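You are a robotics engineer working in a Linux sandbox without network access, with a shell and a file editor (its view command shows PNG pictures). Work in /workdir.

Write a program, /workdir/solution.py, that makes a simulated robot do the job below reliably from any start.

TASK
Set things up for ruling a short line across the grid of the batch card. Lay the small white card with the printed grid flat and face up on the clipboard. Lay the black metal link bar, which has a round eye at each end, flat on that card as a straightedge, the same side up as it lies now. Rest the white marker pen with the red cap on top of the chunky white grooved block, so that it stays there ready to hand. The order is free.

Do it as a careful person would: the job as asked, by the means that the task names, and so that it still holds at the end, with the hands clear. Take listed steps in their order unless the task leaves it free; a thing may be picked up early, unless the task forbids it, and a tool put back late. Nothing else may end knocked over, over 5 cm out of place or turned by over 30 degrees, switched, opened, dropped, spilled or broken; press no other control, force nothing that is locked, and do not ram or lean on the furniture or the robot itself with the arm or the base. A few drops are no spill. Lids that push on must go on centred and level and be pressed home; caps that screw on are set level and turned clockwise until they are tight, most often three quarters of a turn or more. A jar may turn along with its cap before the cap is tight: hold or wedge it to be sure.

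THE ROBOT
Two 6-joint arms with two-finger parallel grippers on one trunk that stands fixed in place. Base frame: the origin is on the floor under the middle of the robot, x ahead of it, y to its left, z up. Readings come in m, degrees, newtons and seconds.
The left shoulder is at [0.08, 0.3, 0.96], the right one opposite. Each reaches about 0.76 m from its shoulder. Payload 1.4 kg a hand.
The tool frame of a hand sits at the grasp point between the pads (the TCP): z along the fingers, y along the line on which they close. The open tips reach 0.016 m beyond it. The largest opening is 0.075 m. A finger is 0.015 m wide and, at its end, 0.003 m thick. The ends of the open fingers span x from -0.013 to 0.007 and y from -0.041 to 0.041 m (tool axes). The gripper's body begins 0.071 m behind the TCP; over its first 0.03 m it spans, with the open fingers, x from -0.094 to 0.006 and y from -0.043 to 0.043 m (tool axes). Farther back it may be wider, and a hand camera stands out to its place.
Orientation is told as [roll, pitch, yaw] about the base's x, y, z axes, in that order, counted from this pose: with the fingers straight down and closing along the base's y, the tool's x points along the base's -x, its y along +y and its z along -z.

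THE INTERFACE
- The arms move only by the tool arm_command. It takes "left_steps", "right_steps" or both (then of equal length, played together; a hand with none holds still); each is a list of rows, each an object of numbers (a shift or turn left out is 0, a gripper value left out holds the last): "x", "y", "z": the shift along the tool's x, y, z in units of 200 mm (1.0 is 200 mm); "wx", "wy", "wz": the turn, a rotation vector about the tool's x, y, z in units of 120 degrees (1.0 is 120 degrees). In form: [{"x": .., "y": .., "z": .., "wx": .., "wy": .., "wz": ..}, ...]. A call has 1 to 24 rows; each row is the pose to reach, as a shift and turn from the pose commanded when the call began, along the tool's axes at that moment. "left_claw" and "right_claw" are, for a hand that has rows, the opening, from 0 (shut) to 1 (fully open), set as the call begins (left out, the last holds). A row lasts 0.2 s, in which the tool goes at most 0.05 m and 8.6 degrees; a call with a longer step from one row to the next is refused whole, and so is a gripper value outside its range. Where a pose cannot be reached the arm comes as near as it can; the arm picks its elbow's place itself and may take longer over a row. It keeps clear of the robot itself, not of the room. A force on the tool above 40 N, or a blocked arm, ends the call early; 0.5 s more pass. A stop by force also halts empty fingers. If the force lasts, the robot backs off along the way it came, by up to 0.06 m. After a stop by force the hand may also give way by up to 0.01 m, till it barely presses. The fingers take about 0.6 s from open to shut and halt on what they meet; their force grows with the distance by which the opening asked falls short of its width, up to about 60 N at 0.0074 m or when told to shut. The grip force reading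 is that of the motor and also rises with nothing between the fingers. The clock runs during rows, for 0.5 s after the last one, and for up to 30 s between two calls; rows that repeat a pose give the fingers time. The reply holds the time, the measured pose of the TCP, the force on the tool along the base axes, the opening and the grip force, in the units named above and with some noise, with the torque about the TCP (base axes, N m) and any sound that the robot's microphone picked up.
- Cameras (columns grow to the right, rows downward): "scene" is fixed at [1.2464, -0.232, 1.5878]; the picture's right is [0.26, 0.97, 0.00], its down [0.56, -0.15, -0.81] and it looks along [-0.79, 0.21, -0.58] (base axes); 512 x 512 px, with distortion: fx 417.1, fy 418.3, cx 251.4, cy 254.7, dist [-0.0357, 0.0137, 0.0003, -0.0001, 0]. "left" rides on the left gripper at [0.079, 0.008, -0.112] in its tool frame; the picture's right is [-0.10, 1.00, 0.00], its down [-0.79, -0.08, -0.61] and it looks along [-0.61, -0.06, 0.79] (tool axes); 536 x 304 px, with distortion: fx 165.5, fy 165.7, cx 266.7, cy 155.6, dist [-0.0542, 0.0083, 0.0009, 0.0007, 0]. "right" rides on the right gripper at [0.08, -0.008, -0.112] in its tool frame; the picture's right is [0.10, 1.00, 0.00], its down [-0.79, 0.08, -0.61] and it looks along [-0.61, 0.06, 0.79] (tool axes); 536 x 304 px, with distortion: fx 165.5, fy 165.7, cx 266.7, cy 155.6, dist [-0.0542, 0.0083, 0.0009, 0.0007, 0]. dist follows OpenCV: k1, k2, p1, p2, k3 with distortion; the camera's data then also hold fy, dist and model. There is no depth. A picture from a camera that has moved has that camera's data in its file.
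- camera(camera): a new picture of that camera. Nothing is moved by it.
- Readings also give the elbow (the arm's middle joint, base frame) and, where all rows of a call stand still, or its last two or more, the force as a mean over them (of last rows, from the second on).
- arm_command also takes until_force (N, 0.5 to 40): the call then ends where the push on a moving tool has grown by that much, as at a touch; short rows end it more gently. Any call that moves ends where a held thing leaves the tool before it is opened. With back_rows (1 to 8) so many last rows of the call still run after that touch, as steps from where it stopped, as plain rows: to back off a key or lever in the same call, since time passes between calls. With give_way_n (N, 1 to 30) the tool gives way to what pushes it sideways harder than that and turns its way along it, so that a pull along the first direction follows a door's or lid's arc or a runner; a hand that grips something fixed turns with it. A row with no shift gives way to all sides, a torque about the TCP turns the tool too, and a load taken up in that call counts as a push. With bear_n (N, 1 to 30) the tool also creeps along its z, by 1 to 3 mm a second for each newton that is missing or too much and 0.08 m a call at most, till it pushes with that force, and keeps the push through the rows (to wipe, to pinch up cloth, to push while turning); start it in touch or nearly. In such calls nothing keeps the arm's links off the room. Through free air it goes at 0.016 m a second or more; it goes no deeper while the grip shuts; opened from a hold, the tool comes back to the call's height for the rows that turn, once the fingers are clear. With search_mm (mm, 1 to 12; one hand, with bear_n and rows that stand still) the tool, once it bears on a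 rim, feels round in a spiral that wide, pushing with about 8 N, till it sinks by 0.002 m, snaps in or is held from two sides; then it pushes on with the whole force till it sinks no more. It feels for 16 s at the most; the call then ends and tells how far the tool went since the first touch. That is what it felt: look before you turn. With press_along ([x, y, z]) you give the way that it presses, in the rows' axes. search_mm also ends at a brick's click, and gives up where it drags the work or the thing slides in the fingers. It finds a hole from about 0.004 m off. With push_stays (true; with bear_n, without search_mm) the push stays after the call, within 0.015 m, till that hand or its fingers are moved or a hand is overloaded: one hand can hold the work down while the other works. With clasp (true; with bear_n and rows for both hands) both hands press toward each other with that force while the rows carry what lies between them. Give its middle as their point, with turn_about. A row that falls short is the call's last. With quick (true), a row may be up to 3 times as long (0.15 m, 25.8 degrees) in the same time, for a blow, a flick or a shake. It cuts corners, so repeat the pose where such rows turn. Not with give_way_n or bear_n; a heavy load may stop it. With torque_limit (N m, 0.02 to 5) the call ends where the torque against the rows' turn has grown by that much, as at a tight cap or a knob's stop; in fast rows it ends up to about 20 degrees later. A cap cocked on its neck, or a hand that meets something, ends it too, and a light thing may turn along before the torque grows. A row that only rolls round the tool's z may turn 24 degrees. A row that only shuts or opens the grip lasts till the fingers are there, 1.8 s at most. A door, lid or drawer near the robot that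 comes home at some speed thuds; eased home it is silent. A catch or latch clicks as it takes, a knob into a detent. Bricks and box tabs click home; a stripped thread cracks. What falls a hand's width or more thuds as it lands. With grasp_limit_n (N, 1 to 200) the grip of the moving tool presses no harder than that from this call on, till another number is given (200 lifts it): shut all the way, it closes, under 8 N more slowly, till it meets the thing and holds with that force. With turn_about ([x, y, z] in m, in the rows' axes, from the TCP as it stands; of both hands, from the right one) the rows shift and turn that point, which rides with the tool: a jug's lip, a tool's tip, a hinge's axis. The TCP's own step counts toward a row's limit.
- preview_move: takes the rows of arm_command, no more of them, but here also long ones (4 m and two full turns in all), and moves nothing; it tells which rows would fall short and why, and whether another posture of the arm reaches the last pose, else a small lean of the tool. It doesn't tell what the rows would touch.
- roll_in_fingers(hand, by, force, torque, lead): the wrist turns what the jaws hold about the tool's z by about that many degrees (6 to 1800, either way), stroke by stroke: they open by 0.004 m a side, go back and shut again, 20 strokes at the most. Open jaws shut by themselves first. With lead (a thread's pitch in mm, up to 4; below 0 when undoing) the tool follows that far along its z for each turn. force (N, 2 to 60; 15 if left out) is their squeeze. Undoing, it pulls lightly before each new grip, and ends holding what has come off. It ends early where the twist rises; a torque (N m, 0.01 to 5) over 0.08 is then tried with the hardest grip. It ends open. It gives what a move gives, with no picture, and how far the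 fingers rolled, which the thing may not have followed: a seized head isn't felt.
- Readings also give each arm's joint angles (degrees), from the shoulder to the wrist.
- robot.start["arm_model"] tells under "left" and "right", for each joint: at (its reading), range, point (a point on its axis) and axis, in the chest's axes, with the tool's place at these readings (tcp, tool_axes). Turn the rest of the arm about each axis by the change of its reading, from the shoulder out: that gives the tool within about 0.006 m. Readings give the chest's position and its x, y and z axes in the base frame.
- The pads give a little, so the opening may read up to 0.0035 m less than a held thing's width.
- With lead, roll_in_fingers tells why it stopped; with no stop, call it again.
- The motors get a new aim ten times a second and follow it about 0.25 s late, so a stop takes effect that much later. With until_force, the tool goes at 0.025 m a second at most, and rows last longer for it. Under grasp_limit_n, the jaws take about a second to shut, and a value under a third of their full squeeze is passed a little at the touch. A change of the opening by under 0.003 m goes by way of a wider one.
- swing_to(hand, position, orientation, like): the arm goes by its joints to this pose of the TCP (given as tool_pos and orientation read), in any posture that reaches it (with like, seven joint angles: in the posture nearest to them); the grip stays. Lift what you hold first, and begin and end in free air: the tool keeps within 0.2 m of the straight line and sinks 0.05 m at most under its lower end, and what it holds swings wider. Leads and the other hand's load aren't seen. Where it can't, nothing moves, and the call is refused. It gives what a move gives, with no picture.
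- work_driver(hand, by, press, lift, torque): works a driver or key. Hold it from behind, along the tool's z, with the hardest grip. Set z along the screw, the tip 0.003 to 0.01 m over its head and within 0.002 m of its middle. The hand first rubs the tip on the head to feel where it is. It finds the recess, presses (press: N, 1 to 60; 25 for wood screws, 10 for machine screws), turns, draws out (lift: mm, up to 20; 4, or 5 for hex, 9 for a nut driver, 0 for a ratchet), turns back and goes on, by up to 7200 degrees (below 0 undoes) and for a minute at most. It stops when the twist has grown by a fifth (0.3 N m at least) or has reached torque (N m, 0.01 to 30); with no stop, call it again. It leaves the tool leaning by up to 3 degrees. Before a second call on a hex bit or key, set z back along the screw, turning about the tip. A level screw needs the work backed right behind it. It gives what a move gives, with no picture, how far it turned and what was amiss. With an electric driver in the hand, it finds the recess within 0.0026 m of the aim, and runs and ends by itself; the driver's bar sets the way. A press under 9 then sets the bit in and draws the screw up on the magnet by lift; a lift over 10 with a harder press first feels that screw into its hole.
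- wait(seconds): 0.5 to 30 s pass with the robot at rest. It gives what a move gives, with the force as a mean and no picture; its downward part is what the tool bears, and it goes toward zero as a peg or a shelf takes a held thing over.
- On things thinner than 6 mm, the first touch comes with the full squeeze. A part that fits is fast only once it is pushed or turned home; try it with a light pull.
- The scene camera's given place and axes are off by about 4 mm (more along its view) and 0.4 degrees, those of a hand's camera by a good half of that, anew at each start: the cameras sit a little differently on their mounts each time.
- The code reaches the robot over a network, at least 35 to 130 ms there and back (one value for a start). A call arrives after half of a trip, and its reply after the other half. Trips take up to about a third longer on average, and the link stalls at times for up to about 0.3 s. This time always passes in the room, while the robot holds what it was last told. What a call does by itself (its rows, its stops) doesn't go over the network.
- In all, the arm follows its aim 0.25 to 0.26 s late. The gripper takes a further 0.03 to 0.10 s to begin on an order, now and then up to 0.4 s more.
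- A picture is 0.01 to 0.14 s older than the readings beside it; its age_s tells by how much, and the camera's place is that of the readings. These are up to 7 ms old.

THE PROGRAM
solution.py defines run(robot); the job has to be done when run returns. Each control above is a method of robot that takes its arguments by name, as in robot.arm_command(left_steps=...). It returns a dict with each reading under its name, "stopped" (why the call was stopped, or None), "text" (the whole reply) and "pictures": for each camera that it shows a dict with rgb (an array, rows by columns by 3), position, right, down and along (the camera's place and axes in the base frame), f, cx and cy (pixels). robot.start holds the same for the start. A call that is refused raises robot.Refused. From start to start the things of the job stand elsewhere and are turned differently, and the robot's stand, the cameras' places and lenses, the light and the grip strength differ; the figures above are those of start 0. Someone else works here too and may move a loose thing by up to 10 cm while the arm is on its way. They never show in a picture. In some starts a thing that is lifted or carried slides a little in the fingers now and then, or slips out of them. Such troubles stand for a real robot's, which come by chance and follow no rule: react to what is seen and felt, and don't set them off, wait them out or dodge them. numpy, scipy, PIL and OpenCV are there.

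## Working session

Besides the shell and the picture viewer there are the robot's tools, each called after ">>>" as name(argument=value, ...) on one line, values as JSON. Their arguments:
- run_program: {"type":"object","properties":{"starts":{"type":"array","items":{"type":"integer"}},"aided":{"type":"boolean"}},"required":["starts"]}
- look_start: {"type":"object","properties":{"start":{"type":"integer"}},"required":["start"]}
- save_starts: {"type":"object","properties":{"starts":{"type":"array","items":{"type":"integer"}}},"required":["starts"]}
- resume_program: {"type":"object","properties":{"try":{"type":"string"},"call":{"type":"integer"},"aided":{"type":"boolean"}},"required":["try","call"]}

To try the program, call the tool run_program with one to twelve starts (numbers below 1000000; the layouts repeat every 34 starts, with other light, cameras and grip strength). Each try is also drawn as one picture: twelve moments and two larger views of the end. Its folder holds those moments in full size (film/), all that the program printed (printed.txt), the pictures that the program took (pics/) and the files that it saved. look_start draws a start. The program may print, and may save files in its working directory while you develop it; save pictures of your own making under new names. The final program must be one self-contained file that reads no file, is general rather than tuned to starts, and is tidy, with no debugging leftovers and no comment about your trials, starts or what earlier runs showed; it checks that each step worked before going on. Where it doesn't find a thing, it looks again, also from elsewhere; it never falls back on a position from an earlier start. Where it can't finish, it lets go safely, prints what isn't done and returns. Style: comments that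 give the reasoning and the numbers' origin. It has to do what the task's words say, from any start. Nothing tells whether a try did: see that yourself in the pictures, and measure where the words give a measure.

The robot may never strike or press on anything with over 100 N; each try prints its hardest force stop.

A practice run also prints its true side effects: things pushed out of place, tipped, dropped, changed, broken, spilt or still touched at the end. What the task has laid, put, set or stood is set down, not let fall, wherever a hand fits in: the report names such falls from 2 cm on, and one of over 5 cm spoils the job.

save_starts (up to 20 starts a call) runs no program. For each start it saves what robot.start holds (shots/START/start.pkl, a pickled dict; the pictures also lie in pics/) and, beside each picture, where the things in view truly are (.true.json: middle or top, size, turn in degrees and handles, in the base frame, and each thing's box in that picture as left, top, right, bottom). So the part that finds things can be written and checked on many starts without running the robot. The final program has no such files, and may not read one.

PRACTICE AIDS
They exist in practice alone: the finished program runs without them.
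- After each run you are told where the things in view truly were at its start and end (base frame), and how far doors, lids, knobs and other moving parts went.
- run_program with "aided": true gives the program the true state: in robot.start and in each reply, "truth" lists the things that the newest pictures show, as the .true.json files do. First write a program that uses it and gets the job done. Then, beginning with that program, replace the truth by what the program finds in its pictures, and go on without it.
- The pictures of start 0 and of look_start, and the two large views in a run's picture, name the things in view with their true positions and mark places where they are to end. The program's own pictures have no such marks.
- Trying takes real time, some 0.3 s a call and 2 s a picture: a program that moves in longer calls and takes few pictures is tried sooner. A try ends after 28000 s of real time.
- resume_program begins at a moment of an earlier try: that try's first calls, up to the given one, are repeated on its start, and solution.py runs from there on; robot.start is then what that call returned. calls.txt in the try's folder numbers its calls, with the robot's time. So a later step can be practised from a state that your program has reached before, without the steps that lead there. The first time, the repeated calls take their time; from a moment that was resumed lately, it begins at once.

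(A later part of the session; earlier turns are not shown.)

```bash
cd /workdir; cat src/d_world.py src/e_arm.py
```

```text
# ------------------------------------------------------------------------------------------
# Where everything is
# ------------------------------------------------------------------------------------------

BENCH_TOP = 0.9
PAPER_TOP, BLOCK_TOP = 0.904, 0.958
HALF_SIZE = {"clipboard": (0.114, 0.16), "block": (0.109, 0.04), "card": (0.0635, 0.038),
             "link": (0.0595, 0.016), "marker": (0.0675, 0.01)}
HEIGHT = {"link": 0.026, "marker": 0.018}
GOOD_FIT = {"bench": 0.45, "clipboard": 0.6, "block": 0.68, "card": 0.58, "link": 0.7, "marker": 0.66}
# Parts that hide a thing or look like it, as boxes in their landmark's frame.
PARTS = {"block": ("block", (-0.107, -0.038, 0.012), (0.107, 0.038, 0.058)),
         "clip": ("clipboard", (-0.048, 0.122, 0.006), (0.048, 0.152, 0.018)),
         "link": ("link", (-0.058, -0.012, 0.002), (0.058, 0.012, 0.016)),
         "sensor": ("bench", (0.169, -0.765, 0.005), (0.209, -0.725, 0.02)),
         "tag": ("bench", (-0.045, -0.585, -0.01), (0.012, -0.426, 0)),
         "rim": ("bench", (0, -0.3, -0.039), (0, 0, -0.008)),
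         "coil": ("bench", (0.28, -0.7, 0), (0.6, -0.25, 0))}
IGNORED = {"block": [], "clipboard": ["block"], "card": ["block", "link", "clip", "tag", "sensor", "coil"],
           "link": ["block", "clip", "sensor", "rim", "coil"], "marker": ["block", "tag"]}
# The stretches of the bench, from its left end, that are searched one by one, and the one in
# which each thing is kept.
STRETCHES = [(-0.16, 0.006), (-0.3, -0.14), (-0.6, -0.28), (-0.86, -0.58)]
USUAL_STRETCH = {"link": 0, "marker": 0, "block": 1, "clipboard": 2, "card": 3}
# What belongs to the bench, as boxes measured from its front left corner.
FURNITURE = [((0, -1.6, -0.04), (0.8, 0, 0)),                    # the top
             ((0.06, 0.084, -0.04), (0.8, 0.8, 0)),              # the next bench
             ((-0.02, 0.088, -0.9), (0.11, 0.16, 1.0)),          # the post with its pipe and hook
             ((-0.05, -0.585, -0.045), (0.018, -0.426, 0)),      # the red tag
             ((0.045, -1.2, 0), (0.4, -0.84, 0.2)),              # the clamping fixture
             ((0.16, -0.85, 0.1), (0.24, -0.81, 0.17)),          # its swing stop
             ((0.167, -0.767, 0), (0.211, -0.723, 0.022)),       # the sensor box
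             ((0.28, -0.7, 0), (0.8, -0.2, 0.04))]               # the coil of cable
NO_LOAD = np.zeros((0, 3))


def body(name):
    """Points all over the box that holds the link or the marker."""
    x, y = HALF_SIZE[name]
    return grid(np.linspace(-x, x, 7), [-y, y], [0, HEIGHT[name]])


def finger_corners(width):
    """The two fingers, in tool axes: pyramids with flat inner faces, as the hand cameras show."""
    finger = np.array([(0.007, 0, 0.016), (0.007, 0.003, 0.016), (-0.01, 0, 0.01), (-0.07, 0, -0.06),
                       (0.009, 0, -0.062), (0.009, 0.022, -0.062), (-0.02, 0.022, -0.08)])
    return [(finger + (0, width / 2, 0)) * (1, side, 1) for side in (-1, 1)]


class World:
    """A Kalman filter over the three large things and the errors of cameras and arms.

    The hands are several degrees from where they are read, which would be centimetres on the
    bench. So each picture is first fitted to the edges of bench, clipboard and block. An arm's
    error is modelled as joint offsets, large in the wrist, that leave the TCP's place nearly right
    in the home posture; a shift of the camera on its mount; and a remainder (play, sag) that holds
    only near the posture in which it was seen."""

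    SIZE = 51
    SLOTS = {"bench": slice(0, 3), "clipboard": slice(3, 6), "block": slice(6, 9),
             "scene": slice(9, 15), "left": slice(15, 33), "right": slice(33, SIZE)}
    JOINTS, SHIFT, MOUNT, REST = slice(0, 6), slice(6, 9), slice(9, 12), slice(12, 18)
    REMAINDER = np.array([0.0025] * 3 + [0.4] * 3)
    FIRST_SIGHT = np.array([0.008, 0.008, 1.0])

    def __init__(self, robot):
        self.robot = robot
        self.state = np.zeros(self.SIZE)
        arm = [0.5] * 3 + [2.8] * 3 + [0.002] * 3 + [0.0025] * 3 + list(self.REMAINDER)    # the robot's stated errors
        self.spread = np.diag(np.square([0.0] * 9 + [0.005] * 3 + [0.4] * 3 + arm * 2))
        self.mounts = {hand: inverse(read_pose(robot.start, hand)) @ View(robot.start["pictures"][hand]).told
                       for hand in ARM_FOOT}
        self.reply = robot.start                 # the newest readings
        self.last_look = {}                      # hand: its read pose at its last picture
        self.things = {}                         # name: pose, as last seen
        self.loads = dict.fromkeys(ARM_FOOT, NO_LOAD)    # points of what each hand holds, in tool axes
        self.random = np.random.default_rng(0)

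    def nearness(self, hand, reading):
        """How much of the remainder still holds: it fades over 15 cm or 50 degrees."""
        change = difference(reading, self.last_look.get(hand, reading))
        return np.exp(-norm(change[..., :3], axis=-1) / 0.15 - norm(change[..., 3:], axis=-1) / 50)[..., None]

    def error(self, hand, reading, state):
        """What has to be added to a read pose to get the true one."""
        own, angles = state[..., self.SLOTS[hand]], joints(hand, reading)[0]
        error, at_home = (difference(tool_pose(hand, posture + own[..., self.JOINTS]), tool_pose(hand, posture))
                          for posture in (angles, HOME))
        error[..., :3] += own[..., self.SHIFT] - at_home[..., :3]
        return error + own[..., self.REST] * self.nearness(hand, reading)

    def true_pose(self, hand, reading):
        return moved(reading, self.error(hand, reading, self.state))

    def reading_for(self, hand, pose):
        return moved(pose, self.error(hand, pose, -self.state))

    def landmark_pose(self, name, state):
        x, y, yaw = np.moveaxis(state[..., self.SLOTS[name]], -1, 0)
        return lying(x, y, BENCH_TOP, yaw)

    def note(self, name, pose):
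        """Record a thing; a landmark starts afresh in the filter."""
        self.things[name] = pose
        if name in self.SLOTS:
            slot = self.SLOTS[name]
            self.state[slot] = *place(pose)[:2], yaw_of(pose)
            self.spread[slot, :] = self.spread[:, slot] = 0
            self.spread[slot, slot] = np.diag(self.FIRST_SIGHT**2)

    def look(self, camera):
        """A new picture with its corrected pose."""
        if camera != "scene":                    # the hand sways for a second after a move
            self.reply = self.robot.wait(seconds=1.0)
        view, slot = View(self.robot.camera(camera=camera)["pictures"][camera]), self.SLOTS[camera]
        if camera == "scene":
            def camera_pose(state):
                return moved(view.told, state[..., slot])
        else:
            mount = self.mounts[camera]
            reading = view.told @ inverse(mount)
            palm = [(x, side * y, z) for side in (-1, 1)
                    for x, y, z in ((0.008, 0.046, -0.058), (-0.02, 0.06, -0.085), (-0.05, 0.06, -0.12))]
            for part in finger_corners(self.reply[camera + "_width"]) + [palm, self.loads[camera]]:
                view.clear = view.without(apply(inverse(mount), part), view.clear)
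            keep, noise = np.ones(self.SIZE), np.zeros(self.SIZE)
            keep[slot][self.REST] = 0.9 * self.nearness(camera, reading)
            noise[slot][self.REST] = self.REMAINDER * np.sqrt(1 - keep[slot][self.REST]**2)
            noise[3:9] = [0.0004, 0.0004, 0.1] * 2                   # loose things may creep
            self.state *= keep
            self.spread = self.spread * np.outer(keep, keep) + np.diag(noise**2)
            self.last_look[camera] = reading

            def camera_pose(state):
                tool = moved(reading, self.error(camera, reading, state))
                return tool @ shift(*np.moveaxis(state[..., slot][..., self.MOUNT], -1, 0)) @ mount
        view.fit = self.register(view, camera_pose) if "bench" in self.things else 0.0
        view.pose = camera_pose(self.state)
        return view

    def unhidden(self, view, camera_pose, parts=("block",)):
        """The clear part of a picture, less where these parts of the landmarks are."""
        clear = view.clear
        for name, low, high in (PARTS[part] for part in parts):
            if name in self.things:
                clear = view.without(apply(inverse(camera_pose) @ self.things[name], grid(*np.linspace(low, high, 5).T)), clear)
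        return clear

    def register(self, view, camera_pose):
        """Update the filter from the landmarks' edges. Returns the share of them that fit."""
        names = [name for name in self.SLOTS if name in self.things]
        edges = np.vstack([SHAPES[name].edges for name in names])
        on_block = np.concatenate([[name == "block"] * len(SHAPES[name].edges) for name in names])

        def outline(state):
            to_camera = inverse(camera_pose(state))
            parts = [view.outline(SHAPES[name].edges, to_camera @ self.landmark_pose(name, state)) for name in names]
            return [np.concatenate(part, -2) for part in zip(*parts)]

        def slopes(state, normals):
            nudges = np.diag(np.sqrt(np.diag(self.spread)) * 0.1 + 1e-9)
            pixels = outline(np.vstack([state, state + nudges]))[0]
            return ((pixels[1:] - pixels[0]) * normals).sum(-1).T / np.diag(nudges)

        def settle(state):
            """Pull the outline onto the nearest fitting edges, with a shrinking catch range."""
            for step, catch in enumerate((8, 5, 4, 3, 2.5, 2)):
                pixels, normals = outline(state)
                if step % 3 == 0:
                    slope, past_block = slopes(state, normals), self.unhidden(view, camera_pose(state))
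                offsets = np.arange(-catch - 0.5, catch + 0.6, 0.5)
                probes = pixels + offsets[:, None, None] * normals
                seen = worth * np.where(on_block, view.sample(view.clear, pixels), view.sample(past_block, pixels))
                strength = view.edge_strength(edges, probes, normals) * view.sample(view.clear, probes)
                steepness = abs(view.inward_slope(edges, probes, normals)[0])
                strength *= steepness == maximum_filter(steepness, (3, 1))
                strength = strength[1:-1] * np.exp(-(offsets[1:-1, None] / catch)**2)
                gaps, found = offsets[1 + strength.argmax(0)], strength.max(0) * seen
                wanted = gaps + slope @ (state - self.state)
                for _ in range(2):
                    # Neighbouring points share their errors, so each counts as 1.4 pixels of noise.
                    weights = 0.5 * found / (1 + (gaps / (0.4 * catch))**2)**2
                    spread = np.linalg.solve(np.eye(self.SIZE) + self.spread @ (slope.T * weights) @ slope, self.spread)
                    change = spread @ (slope.T * weights) @ wanted
                    gaps = wanted - slope @ change
                state = self.state + change
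            surprise = change @ (slope.T * weights) @ gaps           # squared, in standard deviations
            return found.sum() - 0.2 * seen.sum() - surprise / 4, found.sum() / (seen.sum() + 5), state, spread

        # Distant points crowd into few pixels and tell less.
        gaps = norm(np.diff(outline(self.state)[0], axis=0), axis=1)
        worth = np.minimum(np.minimum(np.r_[gaps, 6], np.r_[6, gaps]) / 6, 1)
        guesses = self.random.multivariate_normal(self.state, self.spread, 2500, check_valid="ignore")
        pixels, normals = outline(guesses)
        merit = ((view.edge_strength(edges, pixels, normals, True) - 0.2) * view.sample(view.clear, pixels)) @ worth
        starts = [self.state, *guesses[np.argsort(-merit)[:9]]]
        _, fit, state, spread = max(map(settle, starts), key=lambda result: result[0])
        if fit > 0.35:                           # chance matches reach about 0.25
            self.state, self.spread = state, (spread + spread.T) / 2
            self.things.update({name: self.landmark_pose(name, state) for name in names})
        return fit

    def obstacles(self, but=()):
        """Boxes (pose, low corner, high corner) that the hands keep clear of, the bench's top first."""
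        bench = self.things["bench"]
        boxes = [(bench, low, high) for low, high in FURNITURE]
        for name, top in HEIGHT.items():
            if name in self.things and name not in but:
                x, y = HALF_SIZE[name]
                boxes.append((self.things[name], (-x, -y, 0), (x, y, top)))
        if "block" in self.things and "block" not in but:
            boxes += [(self.things["block"], (-0.109, -0.04, 0), (0.109, 0.04, 0.058)),
                      (self.things["block"], (-0.041, 0, 0), (0.041, 0.04, 0.071))]
        if "clipboard" in self.things:
            boxes.append((self.things["clipboard"], (-0.052, 0.115, 0), (0.052, 0.16, 0.019)))      # its clip
        return boxes

    def local(self, name, points):
        """Points of the base frame in a thing's own."""
        return apply(inverse(self.things[name]), points)

    def surface(self, x, y):
        """The height of the bench, or of the clipboard where that lies."""
        points = self.local("clipboard", np.stack([x, y, 0 * x], -1))
        return np.where((abs(points[..., :2]) < HALF_SIZE["clipboard"]).all(-1), PAPER_TOP, BENCH_TOP)

    def spot(self, view, name, within=0.13):
        """Seek a thing in a picture, up to so far from where it is believed to be (None: all over
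        the bench), and record it. False if it isn't seen."""
        corner, pose = place(self.things["bench"])[:2], self.things.get(name)
        clear = self.unhidden(view, view.pose, IGNORED[name])
        surface = self.surface if name not in self.SLOTS else lambda x, y: BENCH_TOP

        def search(middle, half, height, yaws=(0, 355)):
            low = np.clip(middle - half, corner + (-0.01, -0.9), corner + (0.32, 0))
            high = np.clip(middle + half, corner + (0.01, -0.89), corner + (0.33, 0.006))
            return view.search(SHAPES[name], lambda x, y, yaw: lying(x, y, height(x, y), yaw), (*low, yaws[0]),
                               (*high, yaws[1]), view.clear if np.max(height(*middle[:, None])) > 0.93 else clear)

        def results():
            """The likeliest places first, each with an allowance: where a thing is expected,
            part of it will do; where it has no business, it has to show clearly."""
            if pose is not None:
                yield *search(place(pose)[:2], 0.012, lambda x, y: place(pose)[2], yaw_of(pose) + np.array([-7, 7])), 0.15
                if within != 0:
                    yield *search(place(pose)[:2], within or 0.13, surface), 0.0
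            if pose is None or within is None:
                for index in np.argsort(abs(np.arange(len(STRETCHES)) - USUAL_STRETCH[name])):
                    right, left = STRETCHES[index]
                    yield (*search(corner + (0.16, (left + right) / 2), (0.16, (left - right) / 2), surface),
                           0.0 if index == USUAL_STRETCH[name] else -0.06)
                if name in ("link", "marker"):
                    yield *search(place(self.things["block"])[:2], (0.1, 0.03), lambda x, y: BLOCK_TOP), -0.06

        best, found = 0.0, None
        self.tried = []  #DBG
        for score, candidate, allowance in results():
            self.tried.append((score, candidate))  #DBG
            if score > max(GOOD_FIT[name] - allowance, best + 0.03):
                best, found = score, candidate
            if best > GOOD_FIT[name] + 0.05:
                break
        self.last_score = (best, found) if best else self.tried[0]  #DBG
        if found is None:
            return False
        # The filter knows a landmark better than one picture does, unless it has been moved.
        if pose is None or name not in self.SLOTS or apart(found, pose) > 0.008:
            self.note(name, found)
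        return True

# ------------------------------------------------------------------------------------------
# Moving an arm
# ------------------------------------------------------------------------------------------

FULL_OPENING = 0.075
STEADY_REACH = 0.02                  # with less reach to spare the arm begins to wobble


def finger_points(width):
    """Points along the fingers' outer edges, in tool axes."""
    return np.vstack([np.linspace(finger[1], finger[base], 6)
                      for finger in finger_corners(width) for base in (3, 5)])


# The rest of the hand as balls (x, y, z, radius) in tool axes: body, camera, wrist.
HAND_BALLS = np.vstack([grid([-0.004, -0.044, -0.084], [-0.038, 0, 0.038], [-0.08, -0.1], 0.01),
                        grid(0.079, [-0.016, 0.016], -0.112, 0.02),
                        grid(-0.044, 0, [-0.13, -0.17, -0.21], 0.042)])


def clearance(poses, points, boxes, radii=0.0):
    """For each pose, the least distance from the points that ride with it to the boxes."""
    least = np.full(poses.shape[:-2], np.inf)
    for pose, low, high in boxes:
        local = apply(np.float32(inverse(pose) @ poses), np.float32(points))
        outside = np.maximum(np.float32(low) - local, local - np.float32(high))
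        distance = norm(np.maximum(outside, 0), axis=-1) + np.minimum(outside.max(-1), 0)
        least = np.minimum(least, (distance - radii).min(-1))
    return least


def fine_way(poses):
    """The straight lines from each pose to the next, in steps of 3 mm or 2 degrees."""
    way = [poses[0]]
    for start, end in zip(poses, poses[1:]):
        count = int(apart(end, start) / 0.003) + 1
        way.extend(moved(start, np.outer(np.arange(1, count + 1) / count, difference(end, start))))
    return np.array(way)


class Arm:
    """Takes true poses, and turns them into commands for the soft, slightly miscalibrated arm."""

    def __init__(self, world, hand):
        self.world, self.hand = world, hand
        self.command = self.reading              # rows count from the last commanded pose
        self.least_width = 0.0                   # fingers that close further have lost their load

    @property
    def reading(self):
        return read_pose(self.world.reply, self.hand)

    @property
    def pose(self):
        return self.world.true_pose(self.hand, self.reading)

    @property
    def width(self):
        return self.world.reply[self.hand + "_width"]

    @property
    def holding(self):
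        return len(self.world.loads[self.hand]) > 0

    def reach(self, poses):
        """Reach to spare at these poses in m, below 0 if they cannot be reached, be it by the arm
        as it is or as its controller takes it to be. A degree from a joint's limit counts as 2 mm."""
        angles, spare = joints(self.hand, np.stack([poses, self.world.reading_for(self.hand, poses)]))
        return np.minimum(spare, (JOINT_LIMITS - abs(angles)).min(-1) / 500).min(0)

    def raised(self, pose, by):
        """The pose lifted, and drawn in or tilted forward as far as elbow and wrist need up there."""
        inward, tilt = grid(np.arange(0, 0.16, 0.002), np.arange(0, 31, 2)).T
        ahead, left, up = turn("z", heading_to(self.hand, place(pose)))[:3, :3].T
        poses = moved(pose, np.hstack([by * up - np.outer(inward, ahead), -np.outer(tilt, left)]))
        angles, spare = joints(self.hand, np.stack([poses, self.world.reading_for(self.hand, poses)]))
        spare = np.minimum(spare, (JOINT_LIMITS[3] - angles[..., 3]) / 250).min(0)
        return poses[np.argmax(np.minimum(spare, min(0.006 + by / 5, STEADY_REACH)) - inward / 50 - tilt / 5000)]

    def play(self, commands, opening=None, **options):
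        """Send commanded poses as rows, 24 to a call. False if a call was cut short."""
        if opening is not None:
            options[self.hand + "_claw"] = float(np.clip(opening / FULL_OPENING, 0, 1))
        # A row beyond a joint's range would end the call.
        commands = tool_pose(self.hand, joints(self.hand, np.array(commands))[0].clip(1 - JOINT_LIMITS, JOINT_LIMITS - 1))
        for part in np.split(commands, range(24, len(commands), 24)):
            rows = difference(inverse(self.command) @ part, np.eye(4)) / np.repeat([0.2, 120], 3)
            options[self.hand + "_steps"] = [dict(zip(("x", "y", "z", "wx", "wy", "wz"), row)) for row in rows.tolist()]
            reply = self.world.reply = self.world.robot.arm_command(**options)
            if self.holding and (self.width < self.least_width or "left the tool" in reply["text"]):
                self.world.loads[self.hand] = NO_LOAD
            if reply["stopped"] or "out of reach" in reply["text"]:
                # The reply tells where a stop leaves the command: at the tool, or beside it on the way.
                way = fine_way([self.command, *part])
                at_tool = "the measured one" in reply["text"]
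                self.command = self.reading if at_tool else way[apart(way, self.reading).argmin()]
                return False
            self.command = part[-1]
        return True

    def follow(self, commands, step, **options):
        """Through these commanded poses at up to step metres a row, starting and ending gently."""
        way = fine_way([self.command, *commands])
        changes, angles = difference(way[1:], way[:-1]), joints(self.hand, way)[0]
        # Near full stretch a few mm are many degrees at the elbow, and what the joints are off
        # from their readings changes fast. The hand strays by centimetres if that is hurried.
        offsets = joints(self.hand, self.world.true_pose(self.hand, way))[0] - angles
        rows = np.cumsum(np.max([norm(changes[:, :3], axis=1) / step, norm(changes[:, 3:], axis=1) / min(8.0, 500 * step),
                                 abs(np.diff(angles[:, 2])) / 8, abs(np.diff(offsets, axis=0)).max(1) / 0.8], 0) + 1e-9)
        count = int(rows[-1]) + 1
        speeds = np.convolve(np.ones(count), np.ones(min(count, 5)))         # the arm sways once in five rows
        reached = np.interp(np.cumsum(speeds) / speeds.sum() * rows[-1], np.r_[0, rows], np.arange(len(way)))
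        index = np.minimum(reached.astype(int), len(changes) - 1)
        return self.play(moved(way[index], changes[index] * (reached - index)[:, None]), **options)

    def move(self, *poses, step=0.03, **options):
        """Through these poses on straight lines; friction leaves the hand up to a centimetre off."""
        return self.follow(self.world.reading_for(self.hand, np.array(poses)), step, **options)

    def nudge(self, *poses, step=0.01, **options):
        """Like move, but keeps the lead that the command has over the hand, so it ends closer."""
        lead = np.clip(difference(self.command, self.reading), *np.outer([-1, 1], np.repeat([0.025, 7], 3)))
        return self.follow(moved(self.world.reading_for(self.hand, np.array(poses)), lead), step, **options)

    def settle(self, pose, height_within=0.008):
        """Close in on a pose. Friction leaves a dead band of 8 mm in height but of only 2 mm
        across, so the height is left alone unless it matters."""
        for _ in range(4):
            miss = difference(pose, self.pose)
            miss[2] *= abs(miss[2]) > height_within
            miss[3:] *= norm(miss[3:]) > 1.5
            if norm(miss) < 0.002:
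                break
            self.nudge(moved(self.pose, miss))

    def grip(self, opening, **options):
        self.world.loads[self.hand] = NO_LOAD
        return self.play([self.command] * 4, opening, **options)

    def take(self, load, widths, force):
        """Shut the fingers. They hold the load if they come to rest between these two widths."""
        if self.grip(0, grasp_limit_n=force) and widths[0] < self.width < widths[1]:
            self.world.loads[self.hand], self.least_width = load, widths[0]
        return self.holding

    def travel(self, goal, but=(), **options):
        """Up, across and down, as low as leaves 2.5 cm of room: a load that slips then falls least.
        The way across is straight in the joints, so all of it can be reached."""
        boxes, ways = self.world.obstacles(but), []
        points = np.vstack([finger_points(self.width), finger_points(options.get("opening", self.width)),
                            self.world.loads[self.hand]])
        for height in BENCH_TOP + np.arange(0.04, 0.18, 0.015):
            ends = np.array([self.raised(pose, max(0, height - place(pose)[2])) for pose in (self.pose, goal)])
            angles = joints(self.hand, self.world.reading_for(self.hand, ends))[0]
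            way = self.world.true_pose(self.hand, tool_pose(self.hand, np.linspace(*angles, 24)))
            room = min(clearance(way, points, boxes).min(),
                       clearance(way, HAND_BALLS[:, :3], boxes, HAND_BALLS[:, 3]).min())
            ways.append((min(room, 0.025) - height / 100, way))
        return self.move(*max(ways, key=lambda option: option[0])[1], goal, step=0.04, **options)

    def touch_down(self, pose):
        """Lower the hand to this pose and on, till the command is past the dead band and the hand
        sinks no more. At 0.5 N a mm that presses with about 3 N, less than the force readings
        could show. Returns how far above the pose the hand came to rest."""
        lead = difference(self.command, self.reading) * (1, 1, 0, 0, 0, 0)
        self.follow([moved(self.world.reading_for(self.hand, pose), lead)], 0.008)
        for _ in range(9):
            before = self.pose
            miss = np.clip(difference(pose, before), -0.003, 0.003)
            self.follow([shift(miss[0] / 2, miss[1] / 2, -0.005) @ self.command], 0.01)
            if difference(before, self.pose)[2] < 0.0015 and difference(self.reading, self.command)[2] > 0.012:
                break
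        return difference(self.pose, pose)[2]

    def ease_off(self):
        """Take the push off whatever the hand rests on, without moving it."""
        self.follow([self.reading], 0.01)
```

```bash
cd /workdir; cat src/f_job.py
```

```text
# ------------------------------------------------------------------------------------------
# Looking round
# ------------------------------------------------------------------------------------------


class NotDone(Exception):
    """A part of the job cannot be finished."""


def corners(name, inset=0.0):
    x, y = np.subtract(HALF_SIZE[name], inset)
    return grid([-x, x], [-y, y], 0)


def hand_room(world, poses, width, but=()):
    """How clear the hand is of everything; the fingertips may touch the bench's top."""
    boxes = world.obstacles(but)
    return np.minimum(clearance(poses, finger_points(width), boxes[1:]),
                      clearance(poses, HAND_BALLS[:, :3], boxes, HAND_BALLS[:, 3]))


def look_at(arm, point, roll=0.0):
    """Take a picture from the pose that shows the surroundings of a point largest."""
    x, y, z, tilt = grid(np.arange(-0.24, 0.09, 0.02), np.arange(-0.16, 0.17, 0.02),
                         [1.0, 1.03, 1.06, 1.09], np.arange(5, 51, 5)).T
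    poses = shift(point[0] + x, point[1] + y, z) @ pointing(heading_to(arm.hand, point), tilt, roll)
    poses = poses[arm.reach(poses) > STEADY_REACH]
    poses = poses[hand_room(arm.world, poses, FULL_OPENING) > 0.025]
    if len(poses):
        cameras = poses @ arm.world.mounts[arm.hand]
        seen = apply(inverse(cameras), point + np.array(arc(0, 0.075, 0)))
        across, down = (np.degrees(np.arctan2(seen[..., i], seen[..., 2])) for i in (0, 1))
        # The picture begins 42 degrees above its middle, and the fingers at the middle.
        outside = np.maximum(np.maximum(abs(across) - 48, abs(down + 19) - 20), 0).max(-1)
        rays = place(cameras) - point
        arm.travel(poses[np.argmax(np.log(rays[:, 2] / norm(rays, axis=1)**2) - outside / 10)], opening=FULL_OPENING)
    return arm.world.look(arm.hand)


def find(arm, name):
    """Record a thing from a fresh, close picture, and return that. It is sought where it was
    last, then with the scene camera, then all along the arm's half of the bench."""
    world = arm.world

    def close_views():
        for roll in (0, 90, -90) if name in world.things else ():
            yield look_at(arm, place(world.things[name]), roll)
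        for view in other_views():
            if world.spot(view, name, None):
                yield look_at(arm, place(world.things[name]))

    def other_views():
        arm.travel(parked(arm))
        yield world.look("scene")
        for x, y in grid([0.08, 0.2], {"left": [-0.07, -0.22, -0.4], "right": [-0.73, -0.55, -0.4]}[arm.hand]):
            yield look_at(arm, place(world.things["bench"] @ shift(x, y)))

    for view in close_views():
        if world.spot(view, name):
            return view
    raise NotDone(f"the {name} cannot be found")


def confirm(world, view, name):
    """Check that a thing is still there, in this picture or else with the scene camera."""
    return world.spot(view, name, 0) or world.spot(world.look("scene"), name)


def survey(world, arms):
    """Find the bench and what lies on it. The scene camera stands anywhere in the room, so an
    arm may be in its way: it looks again once the arms are parked, and then the hands look."""
    def views():
        yield world.look("scene")
        for arm in arms.values():                # the hands begin below the bench's top
            arm.move(shift(z=0.1) @ arm.pose, parked(arm))
        yield world.look("scene")
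        for hand in arms:
            if "bench" not in world.things:
                yield world.look(hand)

    for view in views():
        if "bench" not in world.things:
            # The robot stands square to the bench, with the corner somewhere ahead of its left arm.
            score, bench = view.search(SHAPES["bench"], lambda x, y, yaw: lying(x, y, BENCH_TOP, yaw),
                                       (0.35, 0.2, 0), (0.7, 0.62, 0), view.clear)
            if score < GOOD_FIT["bench"]:
                continue
            world.note("bench", bench)
        for name in ("block", "clipboard"):
            if name not in world.things:
                world.spot(view, name)
    if "bench" not in world.things:
        raise NotDone("the bench cannot be found")
    for name in ("block", "clipboard"):
        if name not in world.things:
            find(arms["left"], name)
    view = world.look("scene")
    for name in ("card", "link", "marker"):
        world.spot(view, name)


def calibrate(arm):
    """Pictures with the wrist rolled both ways tell the joints' offsets apart."""
    point = place(arm.world.things["bench"] @ shift(0.07, {"left": -0.2, "right": -0.62}[arm.hand]))
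    for roll in (0, 80, -80):
        look_at(arm, point, roll)


def bring_over(arm, name, landing, support=None):
    """Carry the held thing to 3 cm above landing(), and follow its support if that has been moved."""
    for _ in range(3):
        aim = landing()
        arrived = arm.travel(arm.raised(aim, 0.03), [name])
        if not arm.holding:
            break
        view = arm.world.look(arm.hand)
        if support:
            confirm(arm.world, view, support)
        if arrived and apart(landing(), aim) < 0.025:
            break
    return arm.holding


def note_fall(arm, name, grip):
    """A thing that has slipped out is first sought right under the hand."""
    pose = arm.pose @ inverse(grip)
    arm.world.things[name] = lying(*place(pose)[:2], BENCH_TOP, yaw_of(pose))


def parked(arm):
    """In front of its shoulder, short of the bench, where the other arm never comes."""
    return shift(0.3, ARM_FOOT[arm.hand][1] * 1.1, 1.01) @ pointing(0, 15)


# ------------------------------------------------------------------------------------------
# The card. It is wider than the fingers open and too thin to pinch off the bench, so it is
# slid out over the front edge with a fingertip and taken by the part that overhangs.
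# ------------------------------------------------------------------------------------------

TIP = (0.003, 0.0, 0.016)            # the middle of the shut fingertips, in tool axes
PINCH_OPENING = 0.055                # keeps the lower finger above the rim's lower edge
STAND_OFF = 0.04                     # from the pinch, to clear the overhang on the way down


def with_tip_at(point, orientation):
    return shift(*np.moveaxis(point, -1, 0)) @ orientation @ shift(*np.negative(TIP))


def slide_card(arm, way_to_go, support_edge):
    """Press on the card and draw it along, watching it. way_to_go() gives the shift still needed.
    The finger stays 2 cm behind x = support_edge, or the card would tip over that edge."""
    world = arm.world
    card, way = world.things["card"], way_to_go()
    spots = apply(card, grid(np.linspace(-0.05, 0.05, 11), np.linspace(-0.025, 0.025, 7), 0.0015))
    spots, tilts = np.repeat(spots, 8, 0), np.tile(np.arange(15, 51, 5), len(spots))
    poses = with_tip_at(spots, pointing(heading_to(arm.hand, place(card)), tilts))
    ends = shift(*way, 0) @ poses
    # The finger creeps ahead on the card by about a third of the way, so it starts at the back.
    crept = abs(world.local("card", spots + (*way / 2, 0))[:, :2])
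    merit = (np.minimum(np.minimum(spots[:, 0], spots[:, 0] + 1.4 * way[0]) - support_edge, 0.045)
             + np.minimum((HALF_SIZE["card"] - np.maximum(crept, abs(world.local("card", spots)[:, :2]))).min(1), 0.025) / 2
             + 5 * np.minimum(np.minimum(arm.reach(poses), arm.reach(ends)), 0.02)
             + 3 * np.minimum(np.minimum(hand_room(world, poses, 0), hand_room(world, ends, 0)), 0.012) - tilts / 1e4)
    press = poses[merit.argmax()]
    arm.travel(arm.raised(press, 0.03), opening=0.002)
    seen = world.spot(world.look(arm.hand), "card")
    drift = difference(world.things["card"], card)
    if not seen or norm(drift[:2]) > 0.015:
        return
    arm.touch_down(shift(*drift[:2]) @ press)
    for _ in range(7):
        way, tip = way_to_go(), apply(arm.pose, [TIP])
        way *= min(1, 0.045 / (norm(way) + 1e-9))
        if (norm(way) < 0.003 or tip[0, 0] + way[0] < support_edge + 0.02
                or (HALF_SIZE["card"] - abs(world.local("card", tip)[0, :2])).min() < 0.005):
            break
        arm.follow([shift(*way) @ arm.command], 0.008)
        if not world.spot(world.look(arm.hand), "card", 0.06):
            break
    arm.ease_off()
    arm.move(arm.raised(arm.pose, 0.04), step=0.015)


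def way_to_overhang(world):
    """The shift that leaves the card sticking out between the red tag and the fixture: by 22 mm
    when it lies along the edge, which keeps its middle 16 mm inside, and by up to 28 mm otherwise."""
    card = inverse(world.things["bench"]) @ world.things["card"]
    x, y, _ = place(card)
    extent = x - apply(card, corners("card"))[:, 0].min()
    return np.array([max(extent - 0.028, 0.016) - x, np.clip(y, -0.76, -0.7) - y])


def card_goal(world, yaw):
    """Where the card should lie when turned so: on the clipboard's near side, for a lead crosses
    its far side, and as far left as the clip allows, for the left arm has to reach it."""
    board = world.things["clipboard"]
    board = lying(*place(board)[:2], PAPER_TOP, wrap(yaw_of(board), 180))
    extent = apply(turn("z", yaw - yaw_of(board)), corners("card")).max(-2)
    x = np.maximum(extent[..., 0] - 0.106, -0.055)
    return board @ lying(x, 0.095 - extent[..., 1], 0, yaw - yaw_of(board))


def letting_go(tip, heading, roll):
    """The hand stood up steeply and 3 cm open, with the lower fingertip just above this point."""
    orientation = pointing(heading, 42, roll)
    return with_tip_at(tip + (0, 0, 0.004), orientation) @ shift(y=0.015 * np.sign(orientation[..., 2, 1]))


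def plan_pinch(arm):
    """The pinch and the turn in the air that best line the card up with the left arm, which can
    lay the link only roughly pointing away from its shoulder. Returns pose, heading, roll, turn."""
    world = arm.world
    card = world.things["card"]
    face = apply(card, grid(np.linspace(-1, 1, 64), np.linspace(-1, 1, 39), 0) * (*HALF_SIZE["card"], 0))
    middle = np.average(face, 0, np.maximum(-world.local("bench", face)[:, 0], 0))       # of the overhang
    front = middle[0] - world.local("bench", [middle])[0, 0]
    rim = face[abs(face[:, 1] - middle[1]) < 0.002, 0].min()
    spot = np.array([min(front - 0.003, rim + 0.024), middle[1], BENCH_TOP])
    heading, tilt, roll, turned = grid(range(-35, 36, 5), range(62, 83, 4), [-90, 90], range(-60, 141, 5)).T
    pinches = with_tip_at(spot + (0, 0, 0.005), pointing(heading, tilt, roll))
    goals = card_goal(world, yaw_of(card) + turned)
    tips = place(goals @ inverse(card) @ shift(*spot))
    skew = wrap(yaw_of(goals) - heading_to("left", place(card_goal(world, -30.0))), 180)
    cost = (skew / 12)**2 + (heading / 18)**2 + ((82 - tilt) / 15)**2
    for poses, width in ((pinches, PINCH_OPENING), (shift(-STAND_OFF) @ pinches, PINCH_OPENING),
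                         (with_tip_at(tips + (0, 0, 0.04), pointing(heading + turned, 64, roll)), 0),
                         (shift(z=0.01) @ letting_go(tips, heading + turned, roll), 0)):
        cost += (np.maximum(0.01 - arm.reach(poses), 0) / 0.003)**2
        cost += (np.maximum(0.015 - hand_room(world, poses, width), 0) / 0.004)**2
    best = cost.argmin()
    print("pinch", heading[best], tilt[best], roll[best], turned[best], round(cost[best], 1), "goal", place(goals[best]) * 1000, yaw_of(goals[best]).round())  #DBG
    return pinches[best], heading[best], roll[best], turned[best]


def pinch_card(arm, pinch, level):
    """Take the overhang, one finger above and one below. Returns the tool's pose in the card's
    frame, in which it has the level orientation, or None if the fingers have missed."""
    world = arm.world
    before = shift(-STAND_OFF) @ pinch
    arm.grip(0, grasp_limit_n=200)
    empty = arm.width                            # the card adds little more than a millimetre to this
    arm.travel(shift(z=0.06) @ before, opening=PINCH_OPENING)
    world.look(arm.hand)
    arm.move(before)
    world.look(arm.hand)
    arm.settle(before, 0.004)
    if not arm.nudge(pinch) or difference(arm.command, arm.reading)[0] > 0.005:
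        arm.move(shift(-0.008) @ arm.pose)       # the lower finger has met the bench's rim
    world.look(arm.hand)  #DBG
    grip = inverse(world.things["card"]) @ with_tip_at(np.append(apply(arm.pose, [TIP])[0, :2], BENCH_TOP), level)
    if not arm.take(apply(inverse(grip), corners("card")), (empty + 0.0005, empty + 0.008), 200):
        arm.grip(PINCH_OPENING)
        arm.move(before, shift(z=0.06) @ before, step=0.015)
        return None
    # In over the bench at once, so that the card cannot fall to the floor.
    arm.move(shift(0.01, 0, 0.04) @ pinch, shift(0.05, 0, 0.065) @ pinch, step=0.015)
    return grip


def carry_card(arm):
    """Take the card from the bench's edge to the clipboard."""
    world = arm.world
    pinch, heading, roll, turned = plan_pinch(arm)
    grip = pinch_card(arm, pinch, pointing(heading, 90, roll))
    if not arm.holding:
        return
    heading, yaw = heading + turned, yaw_of(world.things["card"]) + turned
    length, ahead = world.loads[arm.hand][:, 2].max() - TIP[2], turn("z", heading)[:3, 0]

    def landing():
        """The far edge lands first, with the card as flat as the hand's body allows."""
        slopes = np.arange(18.0, 36, 2)
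        rise = np.outer(1 - np.cos(np.radians(slopes)), ahead) + np.outer(np.sin(np.radians(slopes)), (0, 0, 1))
        poses = with_tip_at(apply(card_goal(world, yaw) @ grip, [TIP]) + length * rise, pointing(heading, 90 - slopes, roll))
        return poses[np.argmax(np.minimum(hand_room(world, poses, 0), 0.018) + np.minimum(arm.reach(poses), 0.005))]

    if bring_over(arm, "card", landing, "clipboard"):
        arm.nudge(landing())
        arm.settle(landing(), 0.003)
    if not arm.holding:
        return note_fall(arm, "card", grip)
    world.look(arm.hand)  #DBG
    # The near edge rides down on the lower finger, which is then stood up steeply and drawn
    # away: on a shallow slope the pad's friction would take the card along.
    world.things["card"] = card_goal(world, yaw)
    steep = letting_go(apply(world.things["card"] @ grip, [TIP])[0], heading, roll)
    arm.grip(0.012)
    arm.nudge(steep, step=0.006, opening=0.03)
    world.look(arm.hand)  #DBG
    arm.nudge(shift(*-0.04 * ahead[:2], 0.008) @ steep)
    world.look(arm.hand)  #DBG
    arm.move(arm.raised(arm.pose, 0.05))


def lay_card(arm):
    """Each round looks where the card is and does the next thing, which also mends any mishap."""
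    world = arm.world

    def way_to_goal():
        return place(card_goal(world, yaw_of(world.things["card"])) - world.things["card"])[:2]

    for _ in range(14):
        confirm(world, find(arm, "card"), "clipboard")
        past_rim = (abs(world.local("clipboard", apply(world.things["card"], corners("card")))[:, :2]) - HALF_SIZE["clipboard"]).max(1)
        if past_rim.min() < -0.015:
            if past_rim.max() < 0 and (abs(way_to_goal()) < (0.012, 0.018)).all():
                return
            slide_card(arm, way_to_goal, place(world.things["clipboard"])[0] - HALF_SIZE["clipboard"][0])
        elif way_to_overhang(world)[0] < -0.005 or abs(way_to_overhang(world)[1]) > 0.02:
            slide_card(arm, lambda: way_to_overhang(world), place(world.things["bench"])[0])
        else:
            carry_card(arm)
    raise NotDone("the card does not lie flat on the clipboard")
```

```bash
cd /workdir; cat src/g_rods.py src/h_run.py
```

```text
# ------------------------------------------------------------------------------------------
# Link and marker. They lie near the end of the left arm's reach, where the hand has to be
# tilted forward and can turn but little, so the grip is chosen to suit both ends of the way.
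# ------------------------------------------------------------------------------------------

# Where a thing can be held: (place along it, width there, greatest skew of the fingers, cost).
# The link's round eyes can be gripped from any side, but only serve to draw it nearer.
HOLDS = {"link": [(0.006, 0.0195, 0, 0), (-0.008, 0.0183, 0, 0.4), (-0.018, 0.0173, 0, 1.5),
                  (-0.0485, 0.022, 45, 12), (0.043, 0.032, 45, 12)],
         "marker": [(x, 0.018, 0, (x / 0.022)**2) for x in (-0.052, -0.04, -0.025, -0.012, 0, 0.008, 0.033, 0.043, 0.054)]}
MIDDLE_HEIGHT = {"link": 0.007, "marker": 0.009}
EASY_LEAN = {"link": 8, "marker": 14}            # a round barrel minds a sideways lean less
SUPPORT = {"card": "clipboard", "link": "card", "marker": "block"}
CHEAP_ENOUGH, HOPELESS = 9, 200


def grips(name):
    """Tool poses in the thing's frame with the lower fingertip on the bench; widths; costs."""
    along, width, cost, skew, end, tilt, lean = np.vstack([
        grid(x, width, cost, np.arange(-skew, skew + 1, 15), [0, 180], np.arange(-15, 52, 3), np.arange(-45, 46, 5))
        for x, width, skew, cost in HOLDS[name]]).T
    leaned = lying(along, 0, MIDDLE_HEIGHT[name], end + skew) @ turn("x", lean)
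    poses = leaned @ pointing(0, tilt) @ shift(0, 0, -0.01)
    lowest = apply(poses, [(0.007, 0, 0.016), (-0.005, 0, 0.016)])[..., 2].min(1) - abs(poses[:, 2, 1]) * (width / 2 + 0.003)
    poses[:, :3, 3] -= leaned[:, :3, 2] * (lowest / leaned[:, 2, 2])[:, None]
    return poses, width, cost + (lean / EASY_LEAN[name])**2 + (skew / 30)**2 + ((tilt - 28) / 35)**2


def awkwardness(arm, poses, widths, but):
    """A cost for hand poses that are nearly out of reach or close to something."""
    reach, room = arm.reach(poses), np.full(poses.shape[:-2], -1.0)
    widths = np.broadcast_to(widths, room.shape)
    for width in np.unique(widths):
        chosen = (widths == width) & (reach > 0.001)
        room[chosen] = hand_room(arm.world, poses[chosen], width, but)
    return (np.maximum(STEADY_REACH - reach, 0) / 0.008)**2 + (np.maximum(0.012 - room, 0) / 0.004)**2


def final_places(world, name):
    """Poses in which the thing may end, and their costs."""
    if name == "link":                           # along the card; up to 24 degrees off it still lies wholly on it
        x, y, skew, end = grid([-0.008, 0, 0.008], 0, np.arange(-42, 43, 6), [0, 180]).T
        return world.things["card"] @ lying(x, y, 0.0015, skew + end), (skew / 12)**2 + (x / 0.008)**2
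    x, end = grid(np.arange(-0.04, 0.041, 0.01), [0, 180]).T         # along the block's low lane
    return world.things["block"] @ lying(x, -0.02, BLOCK_TOP - BENCH_TOP, end), (x / 0.035)**2


def handy_places(world, name):
    """Free places on the bench at which the thing can be gripped anew, and their costs."""
    x, y, skew, end = grid(np.arange(0.075, 0.24, 0.03), np.arange(-0.13, -0.04, 0.02), np.arange(-60, 61, 20), [0, 180]).T
    poses = world.things["bench"] @ lying(x, y, 0, skew + end)
    outline = grid(np.linspace(-1, 1, 9), [-1, 1], 0) * (*HALF_SIZE[name], 0)
    room = clearance(poses, outline, world.obstacles([name])[1:])
    cost = ((skew / 12)**2 + (np.maximum(place(poses)[:, 0] - 0.62, 0) / 0.02)**2 + ((y + 0.07) / 0.03)**2
            + (np.maximum(0.04 - room, 0) / 0.01)**2 + norm(place(poses - world.things[name]), axis=1) / 0.1)
    keep = np.flatnonzero(room > 0.008)
    keep = keep[np.argsort(cost[keep] - (skew[keep] / 12)**2)[:84]]
    return poses[keep], cost[keep]


def rated_places(arm, name, places, poses, widths):
    """The places, and the cost of laying the thing there with each of these grips."""
    goals, costs = places(arm.world, name)
    but = [name, SUPPORT[name]] if places is final_places else [name]
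    return goals, (costs + awkwardness(arm, goals[:, None] @ poses, widths + 0.01, but).T).T


def plan_move(arm, name, places):
    """The cheapest (cost, grip, width) that takes the thing from where it lies to one of the places."""
    poses, widths, costs = grips(name)
    costs = costs + awkwardness(arm, arm.world.things[name] @ poses, widths + 0.018, [name])
    keep = np.argsort(costs)[:500]
    poses, widths = poses[keep], widths[keep]
    costs = costs[keep] + rated_places(arm, name, places, poses, widths)[1].min(0, initial=1e9)
    return costs.min(), poses[costs.argmin()], widths[costs.argmin()]

def pick_up(arm, name, insist):
    """Grip the thing and lift it. Returns (grip, places), or None if it has to be sought anew."""
    world = arm.world
    thing = world.things[name]
    (cost, grip, width), places = plan_move(arm, name, final_places), final_places
    if cost > CHEAP_ENOUGH:
        nearer = plan_move(arm, name, handy_places)
        if nearer[0] < cost - 3:
            (cost, grip, width), places = nearer, handy_places
    print("pick", name, round(cost, 1), places.__name__, place(grip) * 1000, np.degrees(np.arcsin(grip[2, 1])).round(), np.degrees(np.arctan2(-grip[2, 0], -grip[2, 2])).round())  #DBG
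    if cost > HOPELESS:
        raise NotDone(f"the {name} lies where the hand cannot get at it")

    def opened(by):
        """The pose that keeps the lower finger of a leaning hand on the bench."""
        return shift(z=abs(grip[2, 1]) * by / 2) @ world.things[name] @ grip

    play = max((0.036, 0.028, 0.022, 0.018), key=lambda by: min(hand_room(world, opened(by), width + by, [name]), 0.01))
    hover = arm.raised(opened(play), 0.04)
    arm.travel(hover, opening=width + play)
    # Glare can hide the thing from just this angle; if it keeps turning up here, the fingers will tell.
    seen = any(world.spot(world.look(camera), name) for camera in (arm.hand, "scene"))
    if not (seen or insist) or apart(world.things[name], thing) > 0.018:
        return None
    arm.settle(arm.raised(opened(play), 0.025))
    if arm.touch_down(opened(play)) > 0.01:      # a finger stands on the thing
        arm.move(hover)
        return None
    world.look(arm.hand)  #DBG
    if abs(grip[2, 1]) > 0.2:
        arm.grip(width + 0.006)
        arm.touch_down(opened(0.006))
    if not arm.take(apply(inverse(grip), body(name)), (width - 0.006, width + 0.006), 30):
        arm.grip(width + play)
    arm.move(hover, step=0.012)
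    return (grip, places) if arm.holding else None


def set_down(arm, name, grip, places):
    """Carry the thing to the best of the places, lower it till it rests, and let go.
    False if it slips out before."""
    world, width = arm.world, arm.width

    def landing():
        """Should its support have been moved out of reach, the thing goes back on the bench."""
        goals, costs = rated_places(arm, name, places, grip, width)
        if costs.min(initial=1e9) > HOPELESS:
            return world.things[name] @ grip
        return goals[costs.argmin()] @ grip

    if bring_over(arm, name, landing, SUPPORT[name] if places is final_places else None):
        goal = landing()
        arm.settle(arm.raised(goal, 0.015))
        if arm.holding:
            arm.touch_down(goal)
            arm.ease_off()
            world.look(arm.hand)  #DBG
            world.things[name] = goal @ inverse(grip)
    laid = arm.holding
    if not laid:
        note_fall(arm, name, grip)
    arm.grip(width + 0.012)
    # A leaning hand leaves along its fingers, for the lower one lies under the thing's flank.
    side = arm.pose[:3, 1]
    away = shift(*0.025 * ((0, 0, 1) - side * side[2])) @ arm.pose
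    arm.nudge(arm.raised(away, 0), arm.raised(away, 0.025))
    return laid


def in_place(world, name):
    if name == "link":                           # both eyes rest on the card
        eyes = world.local("card", apply(world.things["link"], [(-0.0485, 0, 0), (0.043, 0, 0)]))
        return (abs(eyes[:, :2]) < HALF_SIZE["card"]).all()
    ends = world.local("block", apply(world.things["marker"], [(-0.04, 0, 0), (0.04, 0, 0)]))
    return (abs(ends[:, :2]) < HALF_SIZE["block"]).all() and ends[0, 2] > 0.03


def lay_rod(arm, name):
    """As with the card, each round begins with a look at where the thing really is. One that has
    slipped is set down anew even if it has fallen into its place."""
    world, laid = arm.world, True
    for attempt in range(10):
        view = find(arm, name)
        if laid and in_place(world, name):
            if not confirm(world, view, SUPPORT[name]):
                find(arm, SUPPORT[name])
            if in_place(world, name):
                return
        hold = pick_up(arm, name, insist=attempt > 1)
        if hold:
            laid = set_down(arm, name, *hold)
    raise NotDone(f"the {name} will not stay on the {SUPPORT[name]}")


# ------------------------------------------------------------------------------------------
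# The whole job
# ------------------------------------------------------------------------------------------


def withdraw(arm):
    """Set down whatever is still held, right where it is, and clear the bench."""
    if arm.holding:
        for _ in range(5):
            if arm.touch_down(arm.pose) > -0.02:
                break
        arm.grip(arm.width + 0.02)
    if apart(arm.pose, parked(arm)) > 0.04:
        arm.travel(parked(arm))


def run(robot):
    world = World(robot)
    arms = {hand: Arm(world, hand) for hand in ARM_FOOT}
    left, right = arms["left"], arms["right"]
    try:
        survey(world, arms)
    except (NotDone, robot.Refused) as trouble:
        print(f"Nothing is done: {trouble}.")
        return

    def attempt(arm, name):
        try:
            if arm.hand not in calibrated:
                calibrate(arm)
                calibrated.add(arm.hand)
            if name == "card":
                lay_card(arm)
            else:
                lay_rod(arm, name)
        except (NotDone, robot.Refused) as trouble:
            print(f"The {name} is not on the {SUPPORT[name]}: {trouble}.")
            withdraw(arm)

    calibrated = set()
    attempt(right, "card")
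    withdraw(right)
    calibrate(left)
    calibrated.add("left")
    find(left, "card")
    for name in ("link", "marker"):
        if name not in world.things:
            find(left, name)
    for name in sorted(("link", "marker"), key=lambda name: place(world.things[name])[0]):
        attempt(left, name)
    withdraw(left)
```

View /workdir/start0/pics/000_scene.png

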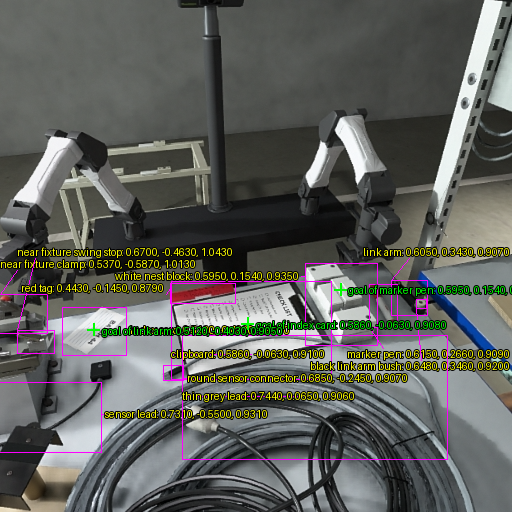

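```bash
cd /workdir; cat ov.py; cat t5.py; cat zoom.py; ls runs | tail -30; ls runs/017_start8; cat runs/017_start8/printed.txt | head
```

```text
# ov.py run:call[:name] ... : pictures with the registered landmarks (green), finds (yellow) and truth (magenta)
import os
from harness import *
exec(source('abcd'))
from u import save,tile
ims=[]; C={}; K=float(os.environ.get('K',1))
for a in sys.argv[1:]:
    r,cs=a.split(':'); L=C.setdefault(r,pickle.load(open(f'runs/{r}/log.pkl','rb')))
    for c in cs.split(','):
        n,k,rep=L[int(c)]; p=rep['pictures'][k['camera']]; v=View(p); im=cv2.resize(np.asarray(p['rgb']),None,fx=K,fy=K,interpolation=cv2.INTER_CUBIC)
        def dr(name,pose,col):
            for q in v.outline(SHAPES[name].edges,inverse(k['pose'])@pose)[0]: cv2.circle(im,tuple(np.int32((q+.5)*K).tolist()),1,col,-1)
        if not os.environ.get('RAW'):
            for m in('bench','clipboard','block'):
                if m in k['things']: dr(m,k['things'][m],(0,255,0))
            for m,sc,P in k['finds']: dr(m,P,(255,255,0))
        if k['camera']!='scene': im=np.ascontiguousarray(im[::-1,::-1])
        else: im=cv2.resize(im[int(200*K):int(440*K),:int(460*K)],(int(536*K),int(304*K)))
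        cv2.putText(im,f'{r}:{c}',(3,14),0,.5,(255,255,0),1); ims.append(im)
save('v/a.png',tile(ims,int(os.environ.get('W',3))))
import pickle,sys,numpy as np
L=pickle.load(open(f'runs/{sys.argv[1]}/log.pkl','rb'))
for i in map(int,sys.argv[2:]):
    n,k,r=L[i]
    print(i,n,{a:b for a,b in k.items() if 'steps' not in a and a not in('pose','things','finds')})
    print('\n'.join(l for l in r['text'].split('\n') if not l.startswith(('right_','chest','truth','left_ft','left_wrist','left_elbow','left_finger')))[:1200])
import os
from harness import *
exec(source('abcd'))
from u import save,tile
D={d['tag']:d for f in sys.argv[1].split(',') for d in pickle.load(open(f'v/{f}.pkl','rb'))}; ims=[]
n=sys.argv[2]
for tag in sys.argv[3:]:
    d=D[tag]; v=View(d['pic']); v.pose=d['pose']; v.clear=np.float32(d['clear']); t=d['T'][N[n]]; z=t['foot_top_z'][0]
    P=lying(*t['centre'][:2],z,t['yaw']); G=grid(np.arange(-.01,.0101,.001),np.arange(-.01,.0101,.001),0,[-2,-1,0,1,2])+[*place(P),t['yaw']]
    sc=v.score(SHAPES[n],inverse(v.pose)@lying(*G.T),v.clear,2); p=lying(*G[sc.argmax()])
    uv=v.outline(SHAPES[n].edges,inverse(v.pose)@p)[0]; c=(uv.max(0)+uv.min(0))/2; k=300/np.ptp(uv,axis=0).max()*(-1 if d['cam']!='scene' else 1)
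    M=np.array([[k,0,190-k*c[0]],[0,k,190-k*c[1]]]); im=cv2.warpAffine(np.asarray(d['pic']['rgb']),M,(380,380),flags=cv2.INTER_CUBIC)
    for q in uv: cv2.circle(im,tuple(np.int32(M@[*q,1]).tolist()),1,(0,255,0),-1)
    cv2.putText(im,f'{tag} {sc.max():.2f} {place(p-P)[:2]*1000}',(3,14),0,.5,(255,255,0),1); ims.append(im)
save('v/a.png',tile(ims,4))
008_start0
009_start0
010_start0
011_start1
011_start2
011_start3
011_start4
011_start5
011_start6
011_start7
011_start8
012_start8
013_start8
014_start8
015_start8
016_start10
016_start2
016_start3
016_start7
016_start8
016_start9
017_start13
017_start14
017_start17
017_start3
017_start7
017_start8
018_start8
019_start8
020_start14
all.py
calls.txt
film
film.png
log.pkl
out.txt
pics
printed.txt
solution.py
```

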